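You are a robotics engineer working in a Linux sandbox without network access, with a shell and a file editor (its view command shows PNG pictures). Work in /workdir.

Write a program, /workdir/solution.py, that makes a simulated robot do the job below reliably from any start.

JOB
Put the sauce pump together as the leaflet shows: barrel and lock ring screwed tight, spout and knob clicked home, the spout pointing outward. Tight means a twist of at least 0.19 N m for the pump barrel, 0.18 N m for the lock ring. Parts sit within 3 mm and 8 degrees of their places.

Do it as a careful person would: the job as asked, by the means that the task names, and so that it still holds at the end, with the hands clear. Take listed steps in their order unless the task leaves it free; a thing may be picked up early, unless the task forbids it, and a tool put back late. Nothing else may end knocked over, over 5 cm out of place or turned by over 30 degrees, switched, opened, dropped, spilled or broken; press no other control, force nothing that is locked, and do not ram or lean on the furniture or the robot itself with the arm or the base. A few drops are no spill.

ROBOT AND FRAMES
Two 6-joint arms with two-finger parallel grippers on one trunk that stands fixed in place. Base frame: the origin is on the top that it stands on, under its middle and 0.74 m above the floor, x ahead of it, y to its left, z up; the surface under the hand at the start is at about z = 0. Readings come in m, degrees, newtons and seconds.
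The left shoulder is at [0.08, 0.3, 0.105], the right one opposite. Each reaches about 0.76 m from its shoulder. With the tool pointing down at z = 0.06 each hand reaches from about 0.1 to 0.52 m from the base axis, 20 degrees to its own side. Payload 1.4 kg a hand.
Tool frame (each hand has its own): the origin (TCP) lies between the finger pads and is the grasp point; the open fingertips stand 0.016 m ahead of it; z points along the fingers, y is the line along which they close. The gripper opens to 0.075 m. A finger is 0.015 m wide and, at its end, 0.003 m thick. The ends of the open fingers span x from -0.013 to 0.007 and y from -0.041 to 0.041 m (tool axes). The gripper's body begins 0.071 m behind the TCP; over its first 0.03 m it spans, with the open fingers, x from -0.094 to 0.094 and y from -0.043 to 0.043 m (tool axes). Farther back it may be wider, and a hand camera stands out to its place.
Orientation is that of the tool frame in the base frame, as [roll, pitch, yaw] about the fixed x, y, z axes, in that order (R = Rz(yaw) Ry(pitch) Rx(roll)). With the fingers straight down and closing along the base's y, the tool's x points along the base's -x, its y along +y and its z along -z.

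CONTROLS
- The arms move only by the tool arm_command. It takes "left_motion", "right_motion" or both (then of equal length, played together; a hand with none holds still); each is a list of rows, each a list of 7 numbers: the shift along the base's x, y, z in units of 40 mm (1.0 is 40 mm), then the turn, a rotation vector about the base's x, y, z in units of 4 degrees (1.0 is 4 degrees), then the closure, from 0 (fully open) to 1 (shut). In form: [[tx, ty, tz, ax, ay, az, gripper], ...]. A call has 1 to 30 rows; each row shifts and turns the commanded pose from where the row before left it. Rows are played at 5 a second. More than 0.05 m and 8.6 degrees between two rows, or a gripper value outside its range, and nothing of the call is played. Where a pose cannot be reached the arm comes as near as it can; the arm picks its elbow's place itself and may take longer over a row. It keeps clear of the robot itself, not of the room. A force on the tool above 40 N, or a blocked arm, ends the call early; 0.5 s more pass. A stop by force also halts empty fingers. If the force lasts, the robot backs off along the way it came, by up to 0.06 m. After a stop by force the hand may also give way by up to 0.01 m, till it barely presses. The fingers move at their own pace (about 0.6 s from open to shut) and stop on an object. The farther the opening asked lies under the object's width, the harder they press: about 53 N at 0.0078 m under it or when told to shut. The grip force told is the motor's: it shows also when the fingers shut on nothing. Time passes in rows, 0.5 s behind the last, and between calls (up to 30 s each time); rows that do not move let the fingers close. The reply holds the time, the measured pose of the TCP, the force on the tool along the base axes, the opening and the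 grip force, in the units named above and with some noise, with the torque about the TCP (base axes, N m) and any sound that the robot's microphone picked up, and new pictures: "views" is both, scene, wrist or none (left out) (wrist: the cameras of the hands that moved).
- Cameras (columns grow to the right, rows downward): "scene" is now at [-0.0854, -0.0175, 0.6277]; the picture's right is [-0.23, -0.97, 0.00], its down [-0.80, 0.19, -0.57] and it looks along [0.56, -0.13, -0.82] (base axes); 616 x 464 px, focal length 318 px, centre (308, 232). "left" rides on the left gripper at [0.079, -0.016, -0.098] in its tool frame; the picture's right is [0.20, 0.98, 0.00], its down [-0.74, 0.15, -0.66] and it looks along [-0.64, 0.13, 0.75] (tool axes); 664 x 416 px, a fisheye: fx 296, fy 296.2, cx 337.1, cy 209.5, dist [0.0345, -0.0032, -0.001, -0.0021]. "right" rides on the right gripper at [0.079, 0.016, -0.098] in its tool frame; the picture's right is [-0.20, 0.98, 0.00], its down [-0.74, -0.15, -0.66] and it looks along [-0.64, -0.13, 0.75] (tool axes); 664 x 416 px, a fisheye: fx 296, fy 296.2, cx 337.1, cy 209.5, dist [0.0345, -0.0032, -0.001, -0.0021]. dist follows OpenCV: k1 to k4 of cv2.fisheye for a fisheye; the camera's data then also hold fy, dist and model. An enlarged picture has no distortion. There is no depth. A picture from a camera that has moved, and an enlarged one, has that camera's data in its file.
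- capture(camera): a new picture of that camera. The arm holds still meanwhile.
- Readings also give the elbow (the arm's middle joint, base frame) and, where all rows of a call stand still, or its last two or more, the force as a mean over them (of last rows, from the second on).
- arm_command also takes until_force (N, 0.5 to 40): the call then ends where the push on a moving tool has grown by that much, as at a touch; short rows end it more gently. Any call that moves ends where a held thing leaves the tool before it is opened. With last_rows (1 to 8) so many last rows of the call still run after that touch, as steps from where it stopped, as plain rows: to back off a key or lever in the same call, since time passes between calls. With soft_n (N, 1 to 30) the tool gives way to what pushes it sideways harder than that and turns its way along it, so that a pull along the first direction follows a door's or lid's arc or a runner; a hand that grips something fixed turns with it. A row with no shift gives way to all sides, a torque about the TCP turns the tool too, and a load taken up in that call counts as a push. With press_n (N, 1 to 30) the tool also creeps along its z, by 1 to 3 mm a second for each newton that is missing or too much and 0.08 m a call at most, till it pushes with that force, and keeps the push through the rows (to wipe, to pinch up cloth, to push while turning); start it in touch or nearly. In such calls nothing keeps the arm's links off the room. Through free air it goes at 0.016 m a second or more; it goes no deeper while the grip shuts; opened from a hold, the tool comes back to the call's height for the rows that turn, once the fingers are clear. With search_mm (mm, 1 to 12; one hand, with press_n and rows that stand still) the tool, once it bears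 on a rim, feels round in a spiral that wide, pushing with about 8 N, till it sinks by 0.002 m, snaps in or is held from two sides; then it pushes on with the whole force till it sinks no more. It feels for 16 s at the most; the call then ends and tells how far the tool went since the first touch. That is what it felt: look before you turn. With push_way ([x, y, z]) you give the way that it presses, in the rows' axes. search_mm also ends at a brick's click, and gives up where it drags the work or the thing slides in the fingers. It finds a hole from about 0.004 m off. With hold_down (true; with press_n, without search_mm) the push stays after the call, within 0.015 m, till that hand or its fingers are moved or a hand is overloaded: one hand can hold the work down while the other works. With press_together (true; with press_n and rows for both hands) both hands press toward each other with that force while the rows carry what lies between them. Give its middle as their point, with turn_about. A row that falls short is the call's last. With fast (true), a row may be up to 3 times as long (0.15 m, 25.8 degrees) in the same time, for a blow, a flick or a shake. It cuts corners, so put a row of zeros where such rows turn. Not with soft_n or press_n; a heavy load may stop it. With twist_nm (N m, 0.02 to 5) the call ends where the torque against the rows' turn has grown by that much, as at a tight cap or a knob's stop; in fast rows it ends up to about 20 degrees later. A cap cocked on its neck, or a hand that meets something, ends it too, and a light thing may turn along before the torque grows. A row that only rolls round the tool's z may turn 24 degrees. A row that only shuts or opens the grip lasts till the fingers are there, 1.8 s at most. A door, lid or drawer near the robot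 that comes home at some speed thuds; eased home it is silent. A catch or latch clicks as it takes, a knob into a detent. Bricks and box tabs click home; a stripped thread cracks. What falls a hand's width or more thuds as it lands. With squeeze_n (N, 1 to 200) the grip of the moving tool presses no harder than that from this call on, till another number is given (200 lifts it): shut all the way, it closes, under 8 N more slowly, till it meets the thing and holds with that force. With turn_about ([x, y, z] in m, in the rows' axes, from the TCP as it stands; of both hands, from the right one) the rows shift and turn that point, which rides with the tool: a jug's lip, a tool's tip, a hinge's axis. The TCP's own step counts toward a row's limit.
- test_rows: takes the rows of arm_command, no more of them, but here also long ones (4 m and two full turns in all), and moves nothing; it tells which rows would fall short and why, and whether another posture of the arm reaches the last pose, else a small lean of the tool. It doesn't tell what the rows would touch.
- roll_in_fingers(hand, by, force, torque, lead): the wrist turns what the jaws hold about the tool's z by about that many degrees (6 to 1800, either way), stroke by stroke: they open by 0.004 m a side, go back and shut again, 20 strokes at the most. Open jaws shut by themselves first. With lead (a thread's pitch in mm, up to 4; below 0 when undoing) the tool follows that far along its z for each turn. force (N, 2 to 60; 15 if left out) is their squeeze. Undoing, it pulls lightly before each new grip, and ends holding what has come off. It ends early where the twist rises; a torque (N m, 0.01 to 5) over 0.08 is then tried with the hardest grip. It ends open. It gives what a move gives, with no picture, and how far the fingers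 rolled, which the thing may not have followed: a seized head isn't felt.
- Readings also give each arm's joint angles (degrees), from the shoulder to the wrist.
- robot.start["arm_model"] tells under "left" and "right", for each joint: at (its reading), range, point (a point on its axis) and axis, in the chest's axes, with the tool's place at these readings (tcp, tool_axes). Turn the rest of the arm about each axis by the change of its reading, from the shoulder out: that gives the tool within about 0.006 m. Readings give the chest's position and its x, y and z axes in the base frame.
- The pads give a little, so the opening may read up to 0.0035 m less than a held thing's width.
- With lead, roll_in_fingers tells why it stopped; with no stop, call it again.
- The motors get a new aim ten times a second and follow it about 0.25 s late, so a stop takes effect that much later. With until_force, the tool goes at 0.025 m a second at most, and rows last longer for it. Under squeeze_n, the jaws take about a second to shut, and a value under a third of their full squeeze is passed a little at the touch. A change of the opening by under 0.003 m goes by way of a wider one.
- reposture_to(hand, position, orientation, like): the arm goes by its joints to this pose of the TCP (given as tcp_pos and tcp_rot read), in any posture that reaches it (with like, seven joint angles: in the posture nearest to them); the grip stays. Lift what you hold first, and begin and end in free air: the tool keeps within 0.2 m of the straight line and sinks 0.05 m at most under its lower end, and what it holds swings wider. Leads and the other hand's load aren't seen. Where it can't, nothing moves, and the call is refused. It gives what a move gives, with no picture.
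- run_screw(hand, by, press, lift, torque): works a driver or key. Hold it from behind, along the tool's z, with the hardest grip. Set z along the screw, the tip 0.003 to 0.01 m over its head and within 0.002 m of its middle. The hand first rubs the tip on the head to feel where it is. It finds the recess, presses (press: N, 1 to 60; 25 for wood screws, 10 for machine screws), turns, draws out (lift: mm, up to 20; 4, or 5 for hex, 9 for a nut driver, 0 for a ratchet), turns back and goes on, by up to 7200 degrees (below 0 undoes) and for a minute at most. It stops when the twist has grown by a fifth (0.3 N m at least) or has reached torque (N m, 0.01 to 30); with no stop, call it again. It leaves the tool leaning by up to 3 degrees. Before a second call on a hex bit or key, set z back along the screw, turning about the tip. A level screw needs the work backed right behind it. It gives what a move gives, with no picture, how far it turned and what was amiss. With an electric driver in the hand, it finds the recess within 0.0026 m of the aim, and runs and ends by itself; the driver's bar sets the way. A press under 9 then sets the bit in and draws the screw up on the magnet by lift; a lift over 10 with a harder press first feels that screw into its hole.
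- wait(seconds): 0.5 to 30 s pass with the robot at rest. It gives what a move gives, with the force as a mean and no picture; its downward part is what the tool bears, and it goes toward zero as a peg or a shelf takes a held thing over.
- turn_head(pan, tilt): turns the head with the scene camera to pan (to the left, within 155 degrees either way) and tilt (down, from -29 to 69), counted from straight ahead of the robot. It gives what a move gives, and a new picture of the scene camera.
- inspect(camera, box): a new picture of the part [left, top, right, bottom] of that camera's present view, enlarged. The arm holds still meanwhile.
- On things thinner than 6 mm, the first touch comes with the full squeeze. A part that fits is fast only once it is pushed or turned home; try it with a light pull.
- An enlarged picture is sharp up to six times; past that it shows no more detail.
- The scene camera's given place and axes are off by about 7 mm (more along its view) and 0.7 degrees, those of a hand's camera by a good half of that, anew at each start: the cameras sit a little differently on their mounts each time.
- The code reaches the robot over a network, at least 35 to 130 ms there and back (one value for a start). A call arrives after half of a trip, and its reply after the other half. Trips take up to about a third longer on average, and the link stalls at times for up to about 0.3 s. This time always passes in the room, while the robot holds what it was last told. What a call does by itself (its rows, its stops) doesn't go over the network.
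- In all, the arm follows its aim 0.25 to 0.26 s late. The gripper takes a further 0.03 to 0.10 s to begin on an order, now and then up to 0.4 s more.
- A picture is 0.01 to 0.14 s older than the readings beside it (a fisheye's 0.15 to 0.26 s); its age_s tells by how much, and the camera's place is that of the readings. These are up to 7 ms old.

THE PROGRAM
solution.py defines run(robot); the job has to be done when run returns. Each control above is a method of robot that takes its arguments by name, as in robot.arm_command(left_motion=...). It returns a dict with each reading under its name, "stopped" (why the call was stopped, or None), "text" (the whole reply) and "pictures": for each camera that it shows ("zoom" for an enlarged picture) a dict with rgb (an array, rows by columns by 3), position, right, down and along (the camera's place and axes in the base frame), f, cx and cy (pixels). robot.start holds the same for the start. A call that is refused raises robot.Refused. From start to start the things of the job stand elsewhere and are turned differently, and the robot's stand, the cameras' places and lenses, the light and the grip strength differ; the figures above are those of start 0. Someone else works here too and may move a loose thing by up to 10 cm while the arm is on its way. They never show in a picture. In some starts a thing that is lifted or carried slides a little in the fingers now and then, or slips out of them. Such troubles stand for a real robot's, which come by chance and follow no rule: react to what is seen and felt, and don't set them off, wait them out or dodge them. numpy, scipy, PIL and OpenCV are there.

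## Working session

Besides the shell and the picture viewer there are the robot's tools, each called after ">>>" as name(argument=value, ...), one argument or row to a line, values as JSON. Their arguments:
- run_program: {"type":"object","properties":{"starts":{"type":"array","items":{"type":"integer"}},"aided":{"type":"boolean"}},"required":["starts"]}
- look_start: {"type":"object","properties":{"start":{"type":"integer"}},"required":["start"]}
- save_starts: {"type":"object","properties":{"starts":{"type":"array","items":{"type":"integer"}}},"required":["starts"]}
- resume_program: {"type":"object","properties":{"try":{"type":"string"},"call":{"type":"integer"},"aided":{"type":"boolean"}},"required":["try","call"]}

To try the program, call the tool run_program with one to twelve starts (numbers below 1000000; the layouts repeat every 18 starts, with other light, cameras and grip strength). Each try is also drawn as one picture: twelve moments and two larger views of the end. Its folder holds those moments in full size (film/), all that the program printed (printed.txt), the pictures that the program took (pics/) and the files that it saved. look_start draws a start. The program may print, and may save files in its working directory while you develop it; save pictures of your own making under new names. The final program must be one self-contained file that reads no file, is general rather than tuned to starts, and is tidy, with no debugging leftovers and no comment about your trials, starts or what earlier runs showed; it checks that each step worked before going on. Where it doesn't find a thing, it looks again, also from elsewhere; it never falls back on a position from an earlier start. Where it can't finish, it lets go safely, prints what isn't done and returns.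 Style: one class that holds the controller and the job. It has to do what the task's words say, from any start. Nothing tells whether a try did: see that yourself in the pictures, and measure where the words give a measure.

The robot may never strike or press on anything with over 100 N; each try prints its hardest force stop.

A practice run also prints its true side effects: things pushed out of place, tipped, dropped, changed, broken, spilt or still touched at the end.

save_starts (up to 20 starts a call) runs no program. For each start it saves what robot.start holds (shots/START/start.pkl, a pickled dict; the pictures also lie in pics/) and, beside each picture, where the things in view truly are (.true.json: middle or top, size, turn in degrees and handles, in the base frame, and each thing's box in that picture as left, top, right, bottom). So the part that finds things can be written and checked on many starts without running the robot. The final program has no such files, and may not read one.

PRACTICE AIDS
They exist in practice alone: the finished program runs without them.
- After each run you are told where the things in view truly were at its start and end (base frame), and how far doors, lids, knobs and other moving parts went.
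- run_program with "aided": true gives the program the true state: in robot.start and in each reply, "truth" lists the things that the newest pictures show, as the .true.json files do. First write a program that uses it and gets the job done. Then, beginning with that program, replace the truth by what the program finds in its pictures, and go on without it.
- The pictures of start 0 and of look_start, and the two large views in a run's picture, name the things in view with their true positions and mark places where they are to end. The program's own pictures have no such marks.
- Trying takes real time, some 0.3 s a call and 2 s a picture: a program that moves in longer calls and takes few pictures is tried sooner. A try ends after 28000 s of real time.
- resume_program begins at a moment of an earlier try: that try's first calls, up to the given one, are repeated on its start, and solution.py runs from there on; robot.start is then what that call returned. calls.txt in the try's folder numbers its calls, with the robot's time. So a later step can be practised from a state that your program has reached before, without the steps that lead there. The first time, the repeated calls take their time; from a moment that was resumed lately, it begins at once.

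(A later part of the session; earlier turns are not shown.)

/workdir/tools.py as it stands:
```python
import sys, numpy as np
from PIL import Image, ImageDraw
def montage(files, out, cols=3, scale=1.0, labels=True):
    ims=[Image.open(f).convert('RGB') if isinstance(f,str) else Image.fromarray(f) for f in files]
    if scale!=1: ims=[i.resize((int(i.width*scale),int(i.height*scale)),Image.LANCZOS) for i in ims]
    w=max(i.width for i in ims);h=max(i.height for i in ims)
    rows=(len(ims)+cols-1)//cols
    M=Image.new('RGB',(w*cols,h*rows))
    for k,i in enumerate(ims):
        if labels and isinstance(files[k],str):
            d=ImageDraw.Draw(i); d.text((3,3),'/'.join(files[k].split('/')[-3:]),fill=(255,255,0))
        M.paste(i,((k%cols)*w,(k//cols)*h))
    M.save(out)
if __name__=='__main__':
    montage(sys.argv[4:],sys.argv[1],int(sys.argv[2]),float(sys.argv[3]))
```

View /workdir/tmp/a.png

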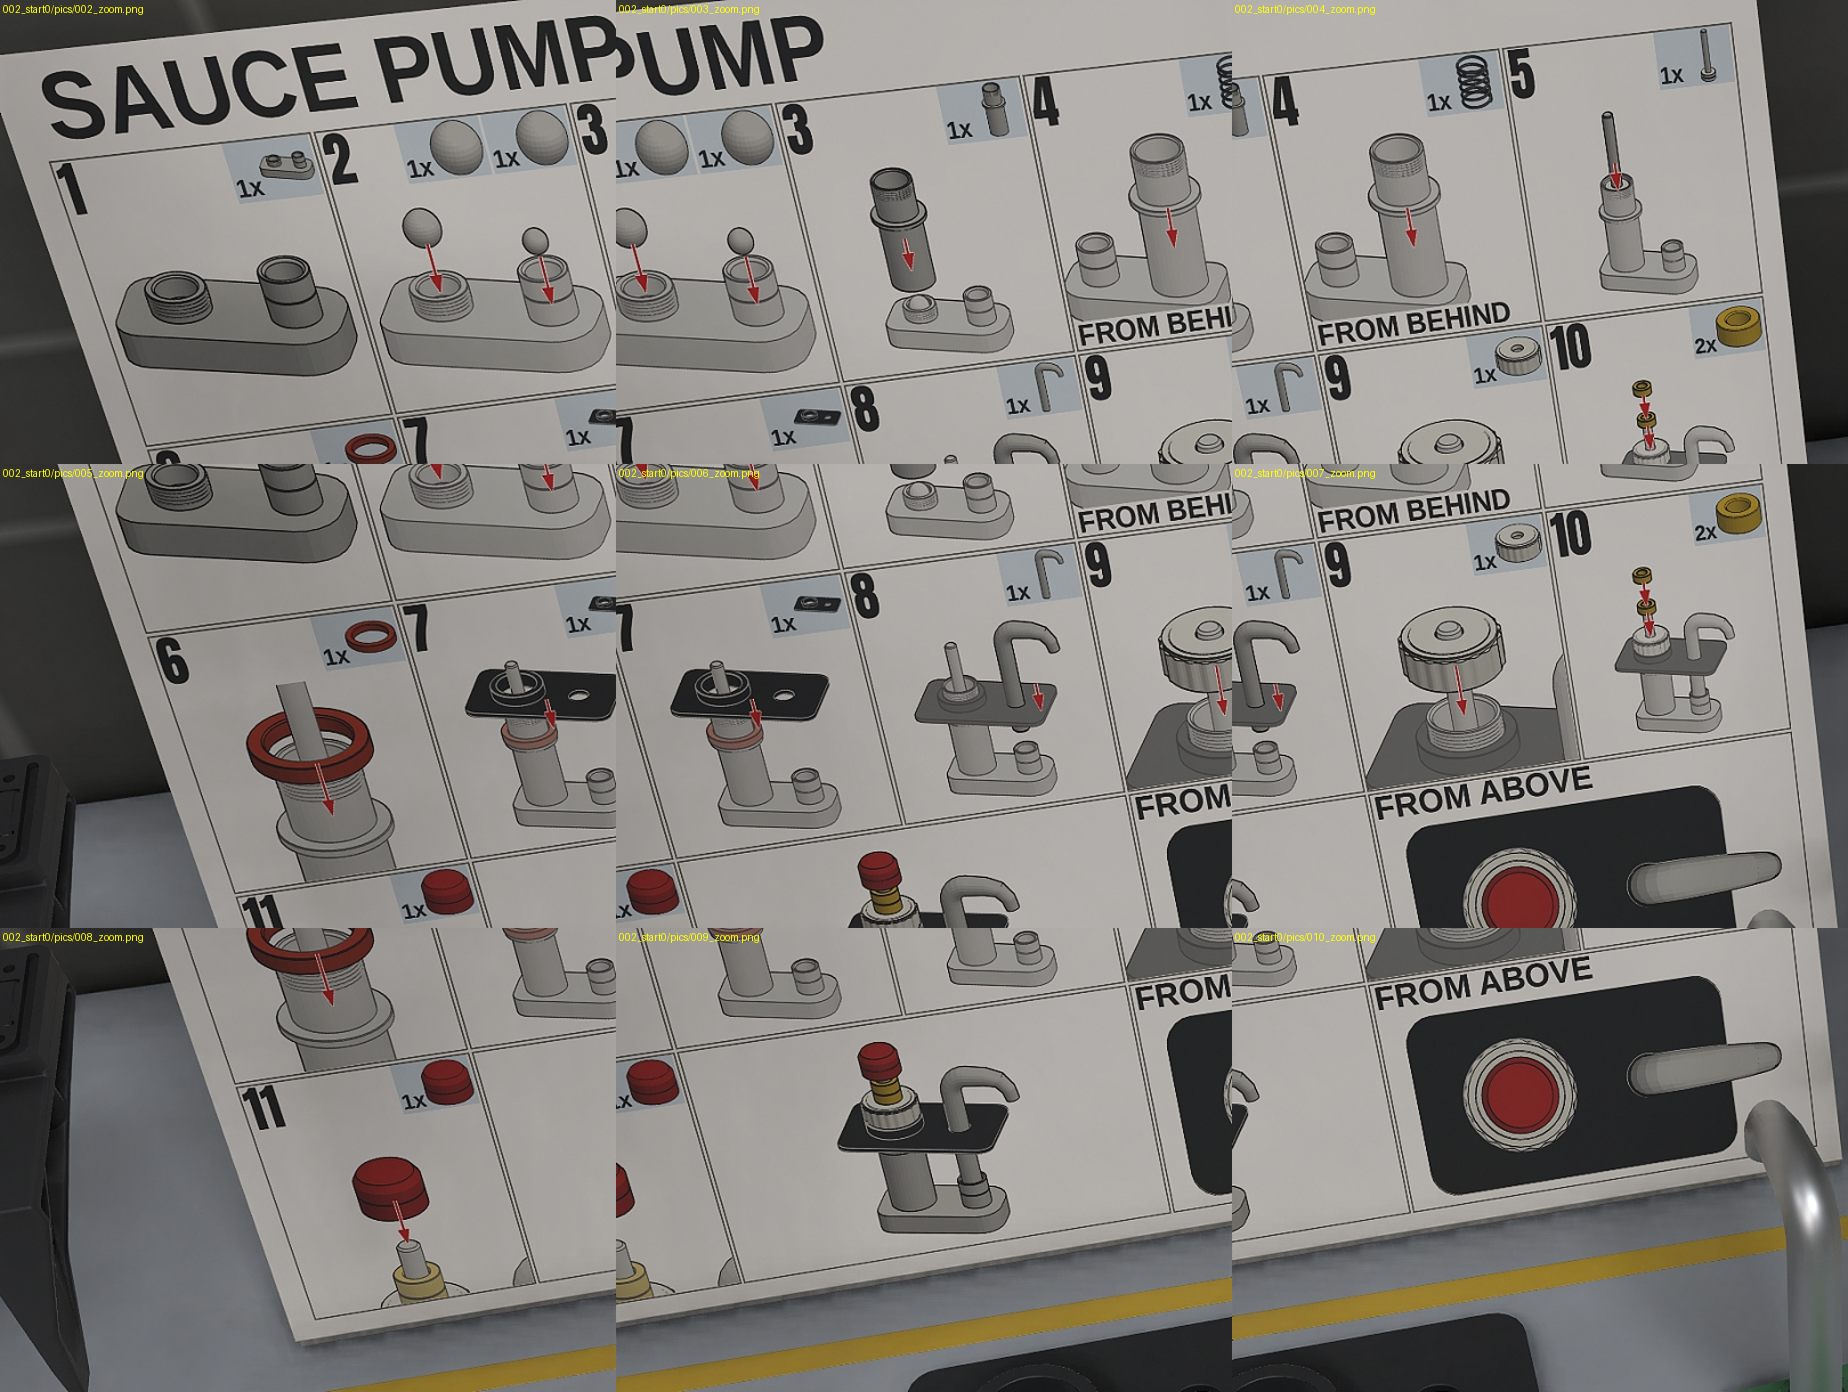

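View /workdir/tmp/b.png

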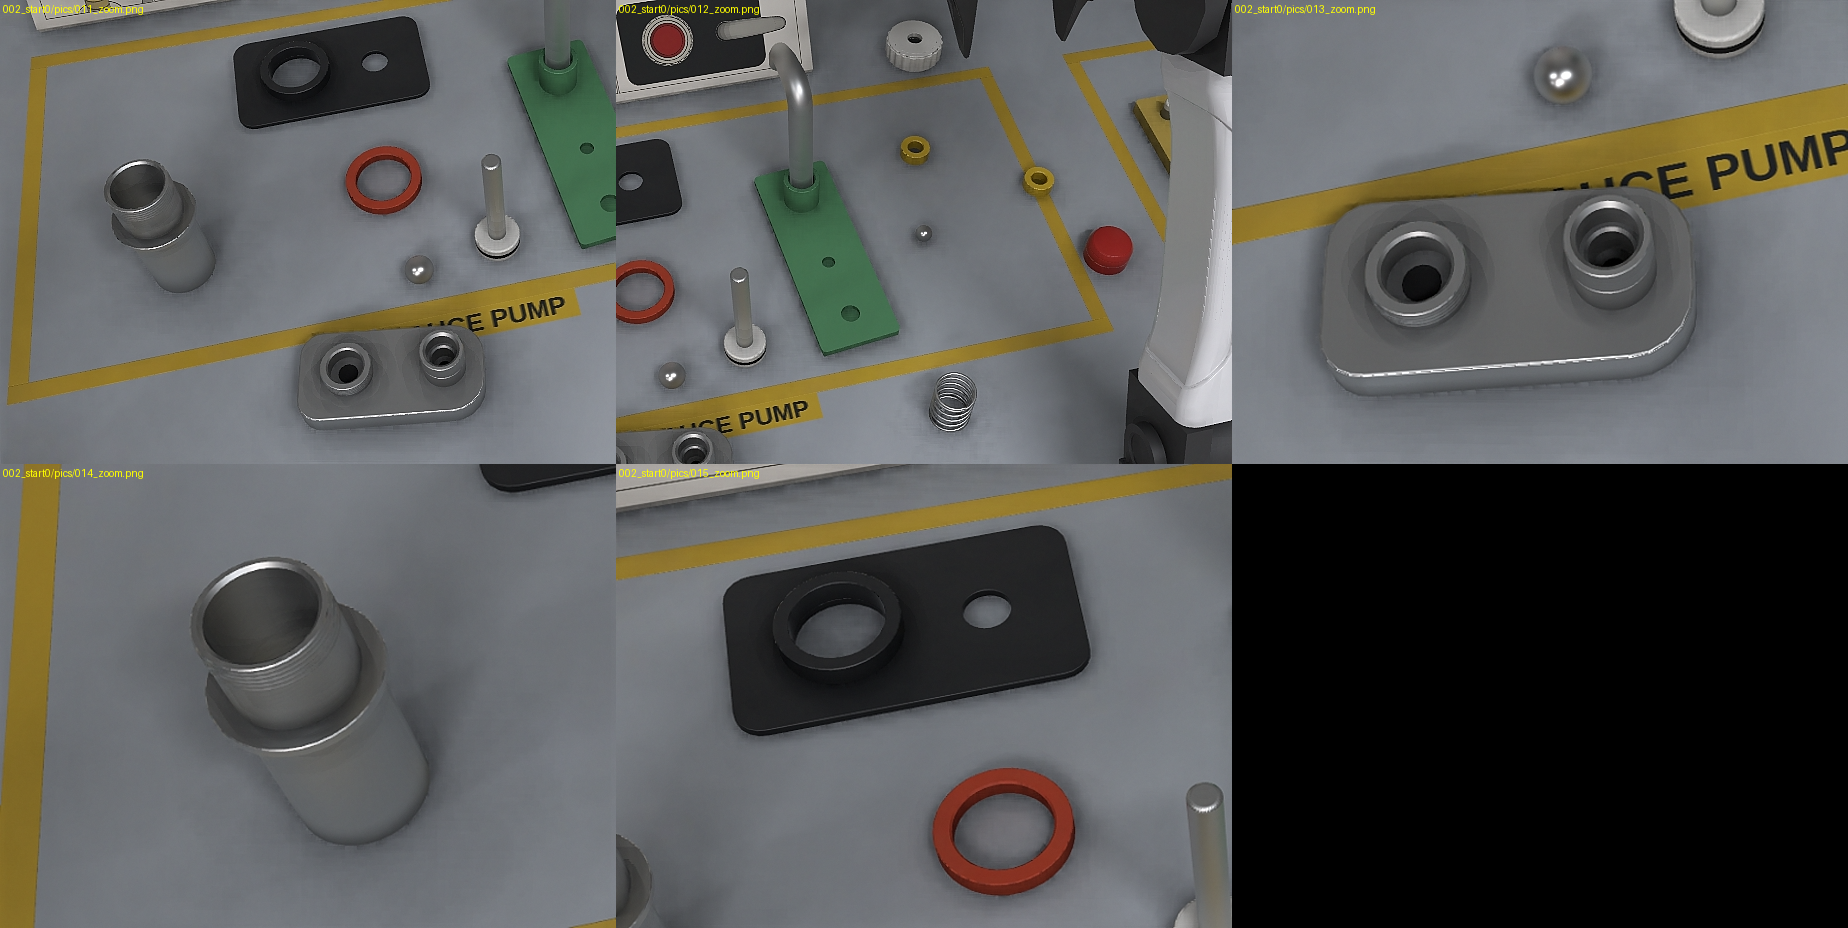

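```bash
cd /workdir; ls shots/1 shots/1/pics; python3 tools.py tmp/a.png 3 1 shots/{1,2,3,4,5,6,7,8,9}/pics/000_scene.png;  python3 tools.py tmp/b.png 3 1 shots/{10,11,12,13,14,15,16,17}/pics/000_scene.png
python3 - <<'EOF'
import json,pickle,glob
from collections import defaultdict
D=defaultdict(list)
for s in range(18):
    st=pickle.load(open(f'shots/{s}/start.pkl','rb'))
    T={}
    for c in ['scene','left','right']:
        for t in json.load(open(f'shots/{s}/pics/000_{c}.true.json'))['things']:
            T[(t['name'],tuple(t['centre']))]=t
    p=st['pictures']['scene']
    print(s,st['head pan, tilt'],p['position'],p['f'],st['left_tcp_pos'],st['right_tcp_pos'],st['chest position'])
    for (n,c),t in T.items(): D[n].append((s,c,t['yaw'],t['size'],t['tilt']))
for n,v in D.items():
    print(n,len(v), set(tuple(x[3]) for x in v))
    if len(v)>=15 and n not in('jet strainer',): print('   ',' '.join(f"{x[0]}:({x[1][0]:.2f},{x[1][1]:.2f},{x[1][2]:.3f};{x[2]:.0f})" for x in v))
EOF
```

```text
shots/1:
pics
start.pkl

shots/1/pics:
000_left.json
000_left.png
000_left.true.json
000_right.json
000_right.png
000_right.true.json
000_scene.json
000_scene.png
000_scene.true.json
0 [-13.2, 55.2] [-0.0854 -0.0175  0.6277] 318.4 [0.3981, 0.2978, 0.1305] [0.4, -0.2974, 0.1306] [-0.0001, 0.0002, 0.1049]
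1 [14.8, 58.8] [-0.0902  0.0184  0.623 ] 271.0 [0.4, 0.298, 0.1339] [0.3971, -0.2978, 0.1317] [-0.0002, -0.0002, 0.1048]
2 [-13.3, 63.2] [-0.0953 -0.0154  0.6176] 285.0 [0.3979, 0.2976, 0.1312] [0.3986, -0.2978, 0.1307] [0.0001, 0.0003, 0.1051]
3 [12.7, 56.6] [-0.0869  0.0165  0.6259] 308.7 [0.3986, 0.2975, 0.1317] [0.3988, -0.2987, 0.1309] [-0.0001, -0.0001, 0.105]
4 [-4.1, 64.0] [-0.0946 -0.0047  0.6167] 280.3 [0.3977, 0.2981, 0.1351] [0.3997, -0.2974, 0.1304] [0.0002, 0.0, 0.105]
5 [10.2, 63.3] [-0.0946  0.0118  0.6176] 241.2 [0.3998, 0.2978, 0.1178] [0.3973, -0.298, 0.1311] [0.0, -0.0, 0.1051]
6 [-2.1, 56.6] [-0.0851 -0.0028  0.6259] 304.0 [0.398, 0.2976, 0.1314] [0.3994, -0.2977, 0.1305] [0.0, -0.0001, 0.105]
7 [-11.0, 55.5] [-0.0852 -0.0145  0.6272] 254.6 [0.3988, 0.2978, 0.1312] [0.3986, -0.2975, 0.1305] [-0.0, -0.0001, 0.105]
8 [6.0, 61.3] [-0.0912  0.0072  0.6199] 253.0 [0.4, 0.2981, 0.1081] [0.3975, -0.298, 0.1319] [0.0, -0.0, 0.1051]
9 [-15.4, 62.0] [-0.0943 -0.0181  0.619 ] 288.5 [0.3976, 0.2984, 0.1317] [0.3977, -0.2978, 0.131] [0.0001, 0.0, 0.105]
10 [-10.1, 59.8] [-0.09   -0.0125  0.6218] 307.1 [0.3984, 0.2977, 0.1319] [0.3979, -0.2979, 0.1309] [-0.0, 0.0001, 0.1049]
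11 [-3.4, 57.5] [-0.0829 -0.0045  0.6192] 280.9 [0.3985, 0.2977, 0.1315] [0.3988, -0.298, 0.1304] [0.0002, 0.0, 0.105]
12 [14.7, 53.7] [-0.0843  0.0199  0.6297] 289.3 [0.3983, 0.2981, 0.1313] [0.3986, -0.2981, 0.1308] [-0.0001, 0.0, 0.1048]
13 [10.7, 49.8] [-0.0789  0.0153  0.6352] 233.2 [0.3973, 0.2978, 0.1321] [0.3988, -0.2982, 0.1307] [-0.0, 0.0, 0.105]
14 [7.8, 59.6] [-0.0894  0.0097  0.622 ] 308.2 [0.3985, 0.2975, 0.1315] [0.3995, -0.2982, 0.1306] [0.0, 0.0001, 0.1051]
15 [-7.4, 54.2] [-0.0829 -0.01    0.629 ] 282.1 [0.3975, 0.2975, 0.1324] [0.3893, -0.2195, 0.1309] [-0.0002, -0.0, 0.105]
16 [-0.4, 58.5] [-8.750e-02 -4.000e-04  6.233e-01] 238.5 [0.3982, 0.2979, 0.1314] [0.3992, -0.298, 0.1305] [-0.0001, -0.0001, 0.105]
17 [8.6, 60.1] [-0.0902  0.0105  0.6214] 259.2 [0.3989, 0.2977, 0.1313] [0.3981, -0.298, 0.1307] [-0.0, -0.0002, 0.105]
valve foot 18 {(0.112, 0.056, 0.044)}
    0:(0.17,0.02,0.022;-99) 1:(0.09,0.02,0.022;-84) 2:(0.14,0.08,0.022;-96) 3:(0.46,0.35,0.022;74) 4:(0.26,0.01,0.022;73) 5:(0.30,0.01,0.022;-136) 6:(0.27,-0.07,0.022;-32) 7:(0.29,-0.07,0.022;105) 8:(0.32,0.17,0.022;-11) 9:(0.23,0.01,0.022;36) 10:(0.11,-0.11,0.022;-86) 11:(0.28,0.09,0.022;-170) 12:(0.33,0.07,0.022;65) 13:(0.17,-0.19,0.022;110) 14:(0.32,0.15,0.022;17) 15:(0.39,-0.20,0.022;9) 16:(0.43,0.17,0.022;-29) 17:(0.26,0.16,0.022;115)
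large ball 18 {(0.019, 0.019, 0.019)}
    0:(0.24,-0.01,0.010;-103) 1:(0.46,-0.11,0.010;165) 2:(0.17,-0.05,0.010;118) 3:(0.31,-0.05,0.010;102) 4:(0.18,-0.29,0.010;-118) 5:(0.20,0.15,0.010;86) 6:(0.15,-0.15,0.010;158) 7:(0.36,-0.06,0.010;-92) 8:(0.40,-0.15,0.010;-87) 9:(0.24,-0.43,0.010;-101) 10:(0.43,-0.01,0.010;113) 11:(0.45,-0.28,0.010;88) 12:(0.20,-0.17,0.010;-25) 13:(0.34,-0.12,0.010;69) 14:(0.49,-0.22,0.010;149) 15:(0.14,-0.27,0.010;-89) 16:(0.13,-0.14,0.010;-16) 17:(0.11,-0.03,0.010;-178)
small ball 9 {(0.013, 0.013, 0.013)}
return spring 18 {(0.029, 0.029, 0.036)}
    0:(0.17,-0.19,0.018;-171) 1:(0.32,0.25,0.018;120) 2:(0.18,-0.10,0.018;-111) 3:(0.15,0.09,0.018;-84) 4:(0.29,0.11,0.018;134) 5:(0.50,0.33,0.018;-135) 6:(0.35,0.02,0.018;-166) 7:(0.35,0.14,0.018;178) 8:(0.24,-0.12,0.018;-59) 9:(0.08,-0.01,0.018;1) 10:(0.26,0.27,0.018;68) 11:(0.40,0.11,0.018;173) 12:(0.20,-0.12,0.018;101) 13:(0.45,0.20,0.018;-145) 14:(0.25,0.01,0.018;-17) 15:(0.28,0.11,0.018;113) 16:(0.25,0.30,0.018;-76) 17:(0.14,0.16,0.018;-176)
plunger 17 {(0.03, 0.03, 0.099)}
    0:(0.25,-0.06,0.050;-151) 1:(0.39,0.34,0.050;-78) 2:(0.45,0.21,0.050;48) 3:(0.26,0.38,0.050;-100) 4:(0.38,0.29,0.050;-32) 5:(0.30,0.31,0.050;-173) 6:(0.43,-0.01,0.050;22) 7:(0.36,0.06,0.050;-164) 8:(0.31,0.06,0.050;-76) 9:(0.47,0.21,0.050;70) 10:(0.20,0.26,0.050;79) 11:(0.15,0.16,0.050;94) 13:(0.35,0.21,0.050;166) 14:(0.18,0.33,0.050;-59) 15:(0.42,0.12,0.050;156) 16:(0.23,0.13,0.050;-50) 17:(0.40,-0.00,0.050;156)
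lid gasket 18 {(0.052, 0.052, 0.008)}
    0:(0.32,0.01,0.004;174) 1:(0.23,0.36,0.004;-82) 2:(0.33,0.04,0.004;168) 3:(0.19,-0.02,0.004;-144) 4:(0.20,0.21,0.004;65) 5:(0.14,0.04,0.004;102) 6:(0.15,0.04,0.004;123) 7:(0.21,0.17,0.004;38) 8:(0.32,-0.12,0.004;-34) 9:(0.41,0.16,0.004;-95) 10:(0.21,-0.03,0.004;-4) 11:(0.38,0.20,0.004;-76) 12:(0.35,0.40,0.004;89) 13:(0.27,-0.09,0.004;81) 14:(0.12,-0.09,0.004;-7) 15:(0.32,0.01,0.004;-106) 16:(0.17,0.22,0.004;-118) 17:(0.29,0.37,0.004;-136)
pump lid 18 {(0.14, 0.08, 0.014)}
    0:(0.43,0.03,0.007;-89) 1:(0.41,0.22,0.007;-92) 2:(0.40,-0.08,0.007;9) 3:(0.43,0.16,0.007;-81) 4:(0.37,0.07,0.007;-92) 5:(0.44,0.14,0.007;-88) 6:(0.39,0.09,0.007;1) 7:(0.44,-0.04,0.007;-93) 8:(0.44,0.02,0.007;-101) 9:(0.38,-0.02,0.007;-96) 10:(0.34,0.02,0.007;-87) 11:(0.41,-0.06,0.007;-105) 12:(0.17,0.15,0.007;-11) 13:(0.43,0.04,0.007;123) 14:(0.45,0.05,0.007;-94) 15:(0.42,-0.04,0.007;-99) 16:(0.44,-0.05,0.007;96) 17:(0.46,0.14,0.007;-97)
portion collar 33 {(0.024, 0.024, 0.01)}
    0:(0.41,-0.24,0.005;-87) 0:(0.35,-0.32,0.005;129) 1:(0.39,-0.17,0.005;-70) 1:(0.31,0.10,0.005;8) 2:(0.23,-0.09,0.005;-74) 2:(0.32,-0.27,0.005;172) 3:(0.22,0.15,0.005;33) 3:(0.23,0.07,0.005;-170) 4:(0.18,-0.04,0.005;-172) 4:(0.18,0.01,0.005;122) 5:(0.19,-0.04,0.005;-126) 5:(0.21,-0.21,0.005;174) 6:(0.41,-0.30,0.005;63) 6:(0.44,-0.24,0.005;92) 7:(0.23,-0.32,0.005;-173) 7:(0.41,-0.29,0.005;-65) 8:(0.10,-0.04,0.005;57) 8:(0.32,-0.32,0.005;115) 9:(0.38,-0.15,0.005;-70) 9:(0.23,-0.19,0.005;133) 10:(0.18,-0.24,0.005;61) 10:(0.43,-0.07,0.005;-34) 11:(0.31,-0.14,0.005;-88) 12:(0.24,-0.27,0.005;-147) 12:(0.20,0.05,0.005;76) 13:(0.22,-0.31,0.005;40) 13:(0.43,-0.32,0.005;-123) 14:(0.33,-0.21,0.005;28) 14:(0.23,-0.21,0.005;-82) 15:(0.30,-0.46,0.005;38) 16:(0.20,-0.26,0.005;-104) 17:(0.24,-0.23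,0.005;-135) 17:(0.14,0.02,0.005;-149)
pump barrel 18 {(0.05, 0.05, 0.1)}
    0:(0.28,0.14,0.050;43) 1:(0.34,0.50,0.050;44) 2:(0.21,0.20,0.050;-109) 3:(0.07,0.15,0.050;-98) 4:(0.29,0.22,0.050;48) 5:(0.28,0.17,0.050;-167) 6:(0.28,0.21,0.050;132) 7:(0.37,0.25,0.050;138) 8:(0.15,0.13,0.050;124) 9:(0.31,0.22,0.050;123) 10:(0.21,0.08,0.050;-91) 11:(0.51,0.25,0.050;27) 12:(0.39,0.21,0.050;-31) 13:(0.14,0.17,0.050;-25) 14:(0.14,0.13,0.050;-123) 15:(0.12,0.12,0.050;137) 16:(0.30,0.02,0.050;178) 17:(0.21,0.03,0.050;-5)
spout tube 18 {(0.07, 0.018, 0.129)}
    0:(0.40,-0.13,0.068;6) 1:(0.40,0.03,0.068;37) 2:(0.41,-0.20,0.068;0) 3:(0.43,-0.14,0.068;-5) 4:(0.33,-0.17,0.068;1) 5:(0.45,-0.13,0.068;2) 6:(0.44,-0.18,0.068;-4) 7:(0.36,-0.24,0.068;-20) 8:(0.43,-0.21,0.068;11) 9:(0.34,-0.26,0.068;14) 10:(0.36,-0.15,0.068;0) 11:(0.40,-0.24,0.068;-11) 12:(0.43,-0.07,0.068;1) 13:(0.41,-0.22,0.068;-10) 14:(0.42,-0.10,0.068;-5) 15:(0.39,-0.34,0.068;-5) 16:(0.45,-0.18,0.068;11) 17:(0.45,-0.12,0.068;-7)
lock ring 18 {(0.05, 0.05, 0.019)}
    0:(0.52,-0.27,0.009;26) 1:(0.24,0.11,0.009;-104) 2:(0.41,-0.29,0.009;174) 3:(0.27,0.21,0.009;-100) 4:(0.00,-0.13,0.009;60) 5:(0.42,-0.03,0.009;-109) 6:(0.41,0.23,0.009;-112) 7:(0.35,-0.39,0.009;75) 8:(0.41,-0.12,0.009;89) 9:(0.23,-0.12,0.009;-22) 10:(0.17,-0.34,0.009;-6) 11:(0.28,-0.02,0.009;-156) 12:(0.51,-0.19,0.009;99) 13:(0.43,-0.09,0.009;84) 14:(0.33,0.03,0.009;-116) 15:(0.29,-0.18,0.009;167) 16:(0.19,0.01,0.009;-19) 17:(0.47,0.00,0.009;-106)
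plunger knob 18 {(0.034, 0.034, 0.023)}
    0:(0.27,-0.35,0.012;17) 1:(0.31,0.15,0.012;-10) 2:(0.32,-0.33,0.012;-163) 3:(0.34,0.08,0.012;-109) 4:(0.36,-0.04,0.012;-44) 5:(0.27,-0.27,0.012;168) 6:(0.17,-0.20,0.012;81) 7:(0.08,-0.12,0.012;105) 8:(0.31,-0.03,0.012;157) 9:(0.29,-0.38,0.012;175) 10:(0.34,-0.22,0.012;-138) 11:(0.33,-0.32,0.012;163) 12:(0.12,0.01,0.012;-125) 13:(0.16,0.02,0.012;162) 14:(0.30,-0.28,0.012;76) 15:(0.43,-0.44,0.012;-10) 16:(0.42,-0.32,0.012;-74) 17:(0.38,-0.19,0.012;-153)
jet strainer 51 {(0.012, 0.012, 0.024)}
drying block 9 {(0.06, 0.17, 0.034)}
sauce pump leaflet 2 {(0.42, 0.193, 0.265)}
strainer block 2 {(0.085, 0.175, 0.013)}
yellow divider 1 {(0.241, 0.003, 0.054)}
white divider 2 {(0.241, 0.003, 0.054)}
```

View /workdir/tmp/a.png

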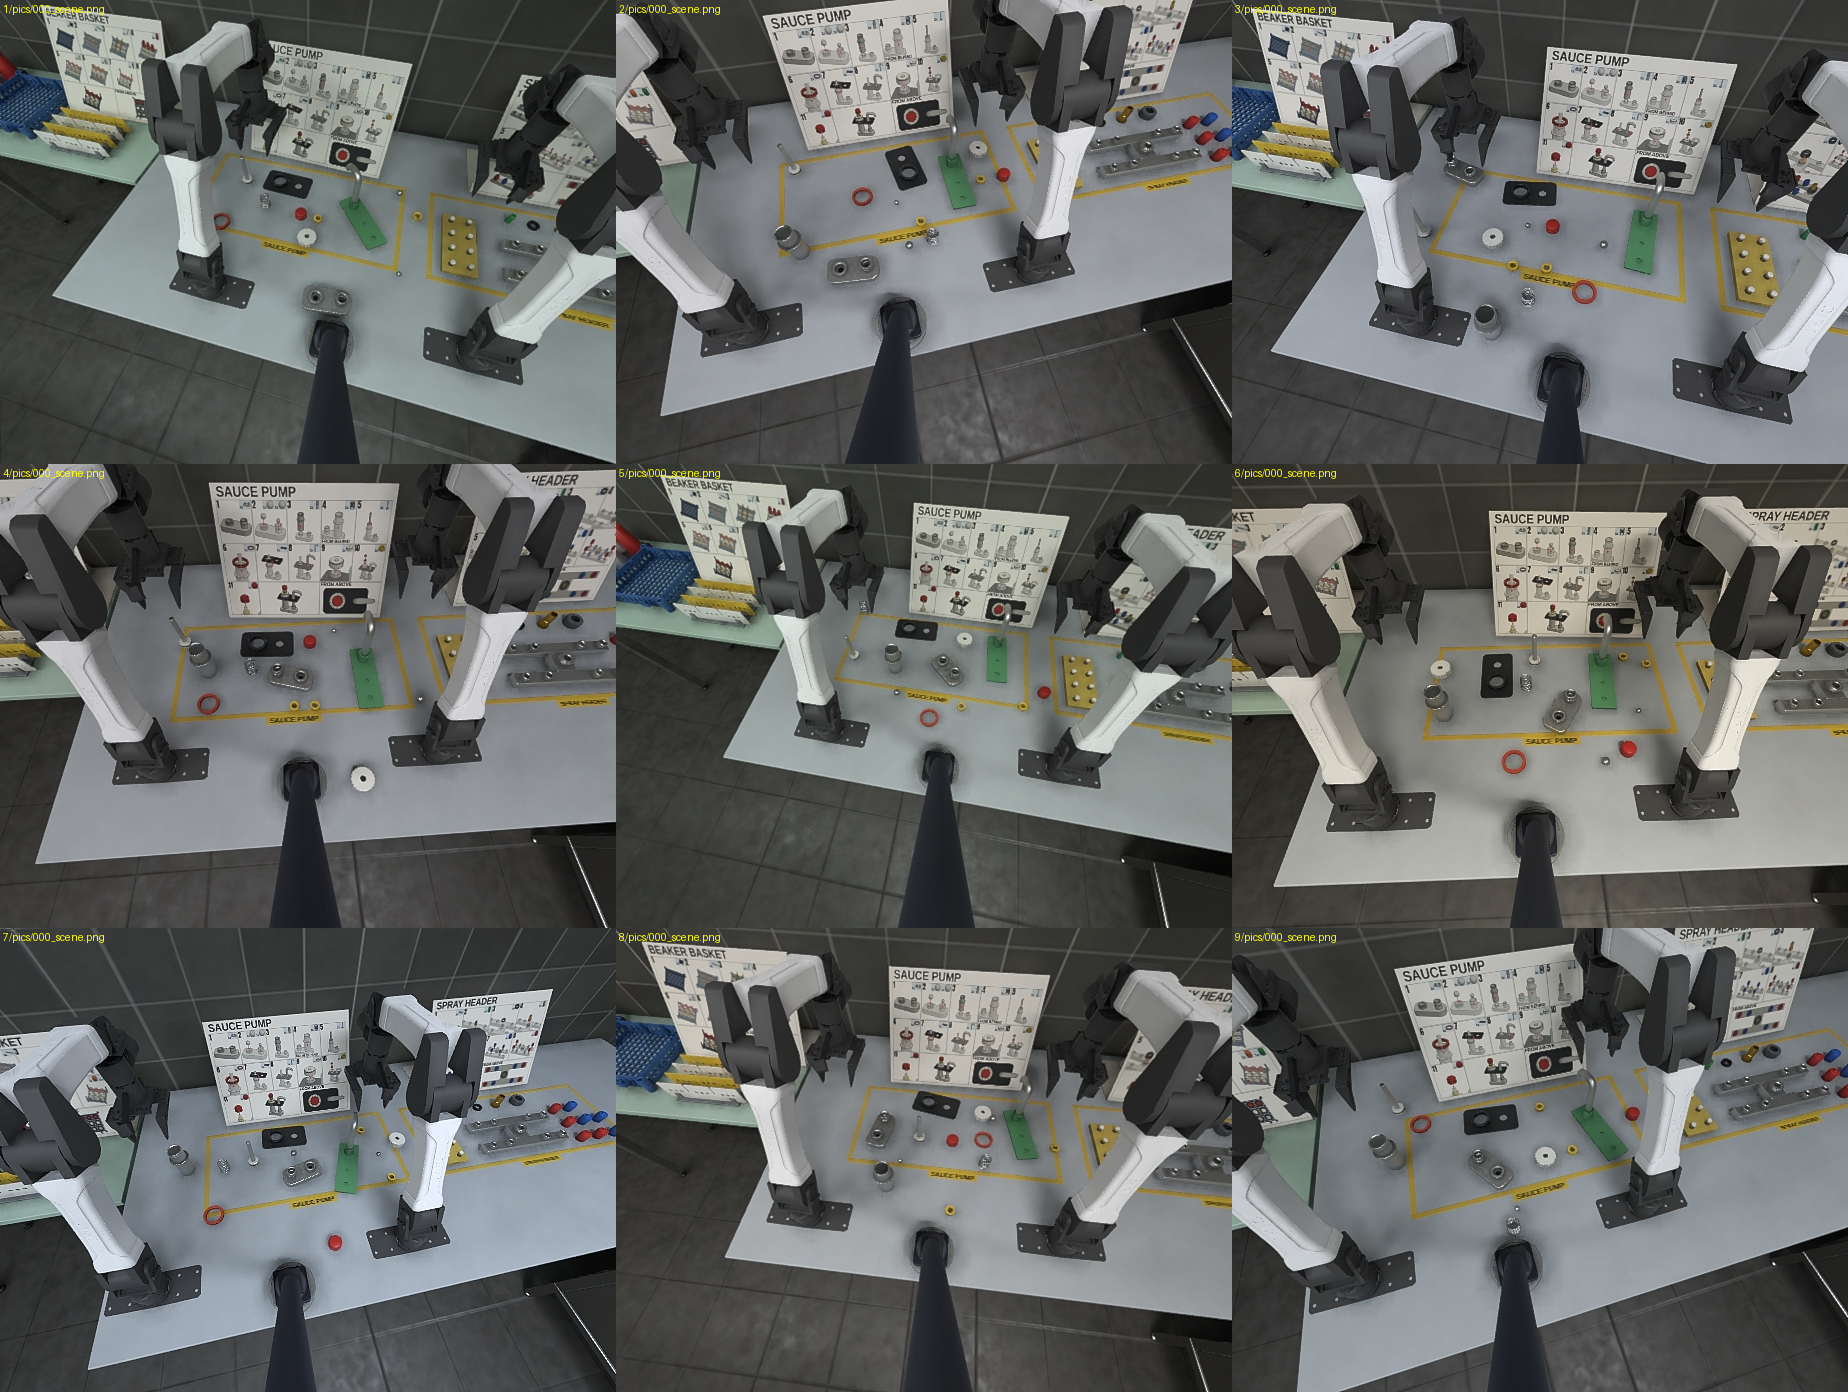

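View /workdir/tmp/b.png

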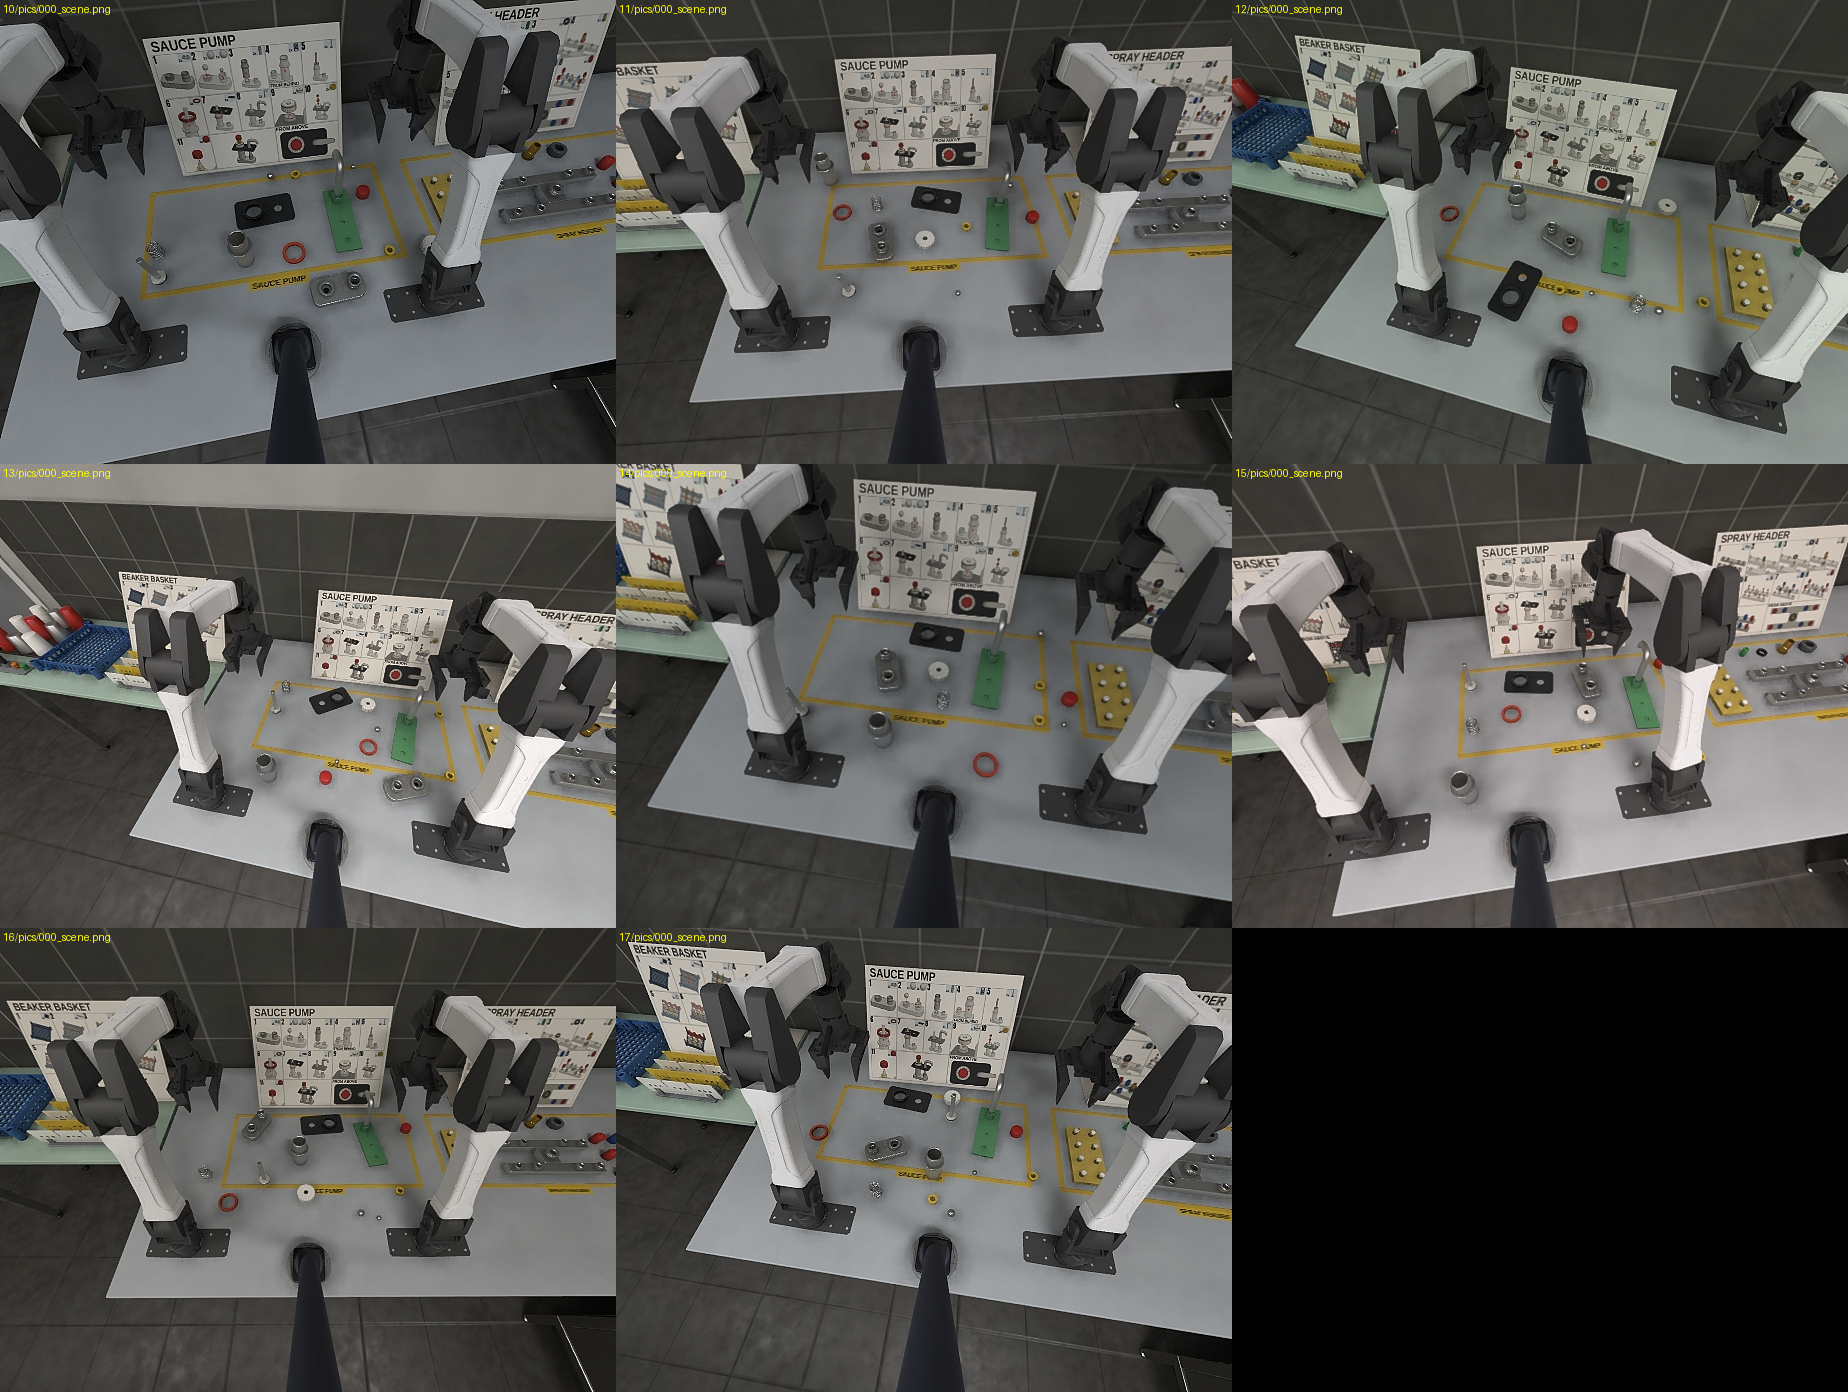

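```bash
cd /workdir; pip list 2>/dev/null | head -30; which gcc g++ cc; cat > solution.py <<'EOF'
import numpy as np, pickle, os, time, sys
from scipy.spatial.transform import Rotation as Rot
np.set_printoptions(precision=4, suppress=True, linewidth=200)
def run(robot):
    print(os.getcwd(), sys.version, os.listdir('.'))
    s = robot.start
    print(s['truth'][:2] if isinstance(s['truth'],list) else s['truth'])
    p0=np.array(s['right_tcp_pos']); cmd=p0.copy()
    def show(r,tag=''):
        print(tag,'t',r['clock'],'err',(np.array(r['right_tcp_pos'])-cmd)*1000,'rot',r['right_tcp_rot'],'F',r['right_force'],'q',r['right_joint angles'],r['stopped'])
    def mv(d,n=1,still=0,**k):
        nonlocal cmd
        d=np.array(d,float)
        rows=[list(d/n/0.04)+[0,0,0,0]]*n+[[0]*7]*still
        t=time.time()
        r=robot.arm_command(right_motion=rows,**k)
        cmd=cmd+d
        show(r,f'{d*1000} {time.time()-t:.2f}')
        return r
    r=mv([0,0,0]); print(r['text'])
    mv([0,0,0],3)
    for i in range(6): mv([0.001,0,0])
    for i in range(8): mv([-0.001,0,0])
    for i in range(6): mv([0,0.001,0])
    for i in range(8): mv([0,-0.001,0])
    for i in range(6): mv([0,0,0.001])
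    for i in range(8): mv([0,0,-0.001])
    mv([-0.1,0,0],4); mv([0,0,0]); mv([0,0,0],5)
    mv([0,0,-0.05],4); mv([0,0,0]); mv([0,0,0],5)
    mv([0,0,0.05],4); mv([0,0,0]); mv([0,0,0],5)
    mv([0.1,0,0],4); mv([0,0,0]); mv([0,0,0],5)
    r=robot.wait(seconds=3); show(r,'wait'); print(r['text'])
    r=robot.test_rows(right_motion=[[0,0,0.25,0,0,0,0]]*10); print(r['text'])
    r=robot.capture(camera='right'); print(r['text']); print(r.keys()); print(r['truth'][:1])
    r=robot.turn_head(pan=0,tilt=65); print(r['text']); print({k:v for k,v in r['pictures']['scene'].items() if k!='rgb'})
EOF
```

```text
which: no gcc in (/usr/local/sbin:/usr/local/bin:/usr/sbin:/usr/bin:/sbin:/bin)
which: no g++ in (/usr/local/sbin:/usr/local/bin:/usr/sbin:/usr/bin:/sbin:/bin)
which: no cc in (/usr/local/sbin:/usr/local/bin:/usr/sbin:/usr/bin:/sbin:/bin)
```

>>> run_program(
  starts=[0],
  aided=true,
)

```text
start 0: the program ran to its end; ended at 57 s after 60 calls; force stops 0; side effects: none; picture: runs/003_start0/film.png
truly, at the start (base frame, m): valve foot middle [0.172, 0.018, 0.022], turned -99.0 degrees; large ball middle [0.241, -0.008, 0.01], turned -103.0 degrees; small ball middle [0.322, -0.217, 0.007], turned 2.0 degrees; return spring middle [0.173, -0.191, 0.018], turned -171.0 degrees; plunger middle [0.254, -0.063, 0.05], turned -151.0 degrees; lid gasket middle [0.319, 0.005, 0.004], turned 174.0 degrees; pump lid middle [0.426, 0.031, 0.007], turned -89.0 degrees; portion collar middle [0.406, -0.236, 0.005], turned -87.0 degrees; portion collar middle [0.352, -0.323, 0.005], turned 129.0 degrees; pump barrel middle [0.283, 0.142, 0.05], turned 43.0 degrees; spout tube middle [0.403, -0.129, 0.068], turned 6.0 degrees; lock ring middle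 [0.521, -0.269, 0.009], turned 26.0 degrees; plunger knob middle [0.273, -0.35, 0.012], turned 17.0 degrees; jet strainer middle [0.391, -0.453, 0.016], turned 90.0 degrees; jet strainer middle [0.347, -0.453, 0.016], turned 90.0 degrees; jet strainer middle [0.303, -0.453, 0.016], turned 90.0 degrees
truly, at the end (base frame, m): valve foot middle [0.172, 0.018, 0.022], turned -99.0 degrees; large ball middle [0.241, -0.008, 0.01], turned -103.0 degrees; small ball middle [0.322, -0.217, 0.007], turned 2.0 degrees; return spring middle [0.173, -0.191, 0.018], turned -171.0 degrees; plunger middle [0.254, -0.063, 0.05], turned -151.0 degrees; lid gasket middle [0.319, 0.005, 0.004], turned 174.0 degrees; pump lid middle [0.426, 0.031, 0.007], turned -89.0 degrees; portion collar middle [0.406, -0.236, 0.005], turned -87.0 degrees; portion collar middle [0.352, -0.323, 0.005], turned 129.0 degrees; pump barrel middle [0.283, 0.142, 0.05], turned 43.0 degrees; spout tube middle [0.403, -0.129, 0.068], turned 6.0 degrees; lock ring middle [0.521, -0.269, 0.009], turned 26.0 degrees; plunger knob middle [0.273, -0.35, 0.012], turned 17.0 degrees; jet strainer middle [0.391, -0.453, 0.016], turned 90.0 degrees; jet strainer middle [0.347, -0.453, 0.016], turned 90.0 degrees; jet strainer middle [0.303, -0.453, 0.016], turned 90.0 degrees
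24.3, 0.0, 73.8, 81.2, 89.8, 0.0] None
[0. 0. 0.] 0.51 t 52.2 err [ 0.5 -1.2  1. ] rot [179.8, 0.7, 179.7] F [-2.1, 0.3, -1.3] q [-0.2, 24.3, 0.0, 73.8, 81.2, 89.8, 0.0] None
wait t 55.9 err [ 0.5 -1.2  1. ] rot [179.8, 0.7, 179.7] F [-1.7, -0.7, -0.8] q [-0.2, 24.3, 0.0, 73.8, 81.2, 89.8, 0.0] None
clock: 55.9
left_tcp_pos: [0.3982, 0.2978, 0.1305]
left_tcp_rot: [-179.8, 0.0, -179.9]
left_force: [0.6, 0.3, -0.4]
left_mean force: [-0.04, 0.01, -0.05]
left_moment: [0.04, 0.02, 0.0]
left_width: 0.0751
left_grasp_force: 0.0
left_joint angles: [0.2, 24.9, 0.0, 72.8, 82.2, 89.8, 0.3]
left_elbow: [0.1915, 0.3013, 0.3423]
right_tcp_pos: [0.3985, -0.3006, 0.1296]
right_tcp_rot: [179.8, 0.7, 179.7]
right_force: [-1.7, -0.7, -0.8]
right_mean force: [-1.68, -0.01, -0.75]
right_moment: [0.01, -0.04, 0.0]
right_width: 0.0751
right_grasp_force: 0.1
right_joint angles: [-0.2, 24.3, 0.0, 73.8, 81.2, 89.8, 0.0]
right_elbow: [0.1892, -0.3026, 0.3468]
chest position: [-0.0001, 0.0002, 0.1049]
chest axes: [[1.0, 0.0, 0.0], [0.0, 1.0, 0.0], [0.0, 0.0, 1.0]]
head pan, tilt: [-13.2, 55.2]
right hand would fall short: row 4, 5, 6, 7, 8, 9, 10 (row 4: joint 4 at its end (1 is at the shoulder); short by 0.012 m and 0.0 degrees; no clear posture reaches the last pose from here; it does with the tool turned by [0.0, -15.0, 0.0] degrees about the base axes)
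taken
dict_keys(['stopped', 'text', 'taken', 'truth', 'pictures'])
[{'name': 'valve foot', 'centre': [0.172, 0.018, 0.022], 'size': [0.112, 0.056, 0.044], 'yaw': -99.0, 'tilt': 0, 'foot_top_z': [0.0, 0.044]}]
clock: 57.4
left_tcp_pos: [0.3982, 0.2978, 0.1305]
left_tcp_rot: [-179.8, 0.0, -179.9]
left_force: [-0.1, 0.3, 0.4]
left_moment: [0.03, 0.04, 0.0]
left_width: 0.0751
left_grasp_force: 0.0
left_joint angles: [0.2, 24.9, 0.0, 72.8, 82.2, 89.8, 0.3]
left_elbow: [0.1915, 0.3013, 0.3423]
right_tcp_pos: [0.3986, -0.3006, 0.1296]
right_tcp_rot: [179.8, 0.7, 179.7]
right_force: [-1.3, -0.5, -0.6]
right_moment: [0.05, -0.03, 0.01]
right_width: 0.0751
right_grasp_force: 0.1
right_joint angles: [-0.2, 24.3, 0.0, 73.8, 81.2, 89.8, 0.0]
right_elbow: [0.1892, -0.3026, 0.3468]
chest position: [-0.0001, 0.0002, 0.1049]
chest axes: [[1.0, 0.0, 0.0], [0.0, 1.0, 0.0], [0.0, 0.0, 1.0]]
head pan, tilt: [0.0, 65.0]
{'position': array([-0.0958, -0.    ,  0.6156]), 'right': array([-0.0008, -1.    ,  0.    ]), 'down': array([-0.9063,  0.0007, -0.4226]), 'along': array([ 0.4226, -0.0003, -0.9063]), 'f': 318.4, 'cx': 308.0, 'cy': 232.0, 'age_s': 0.025}
```

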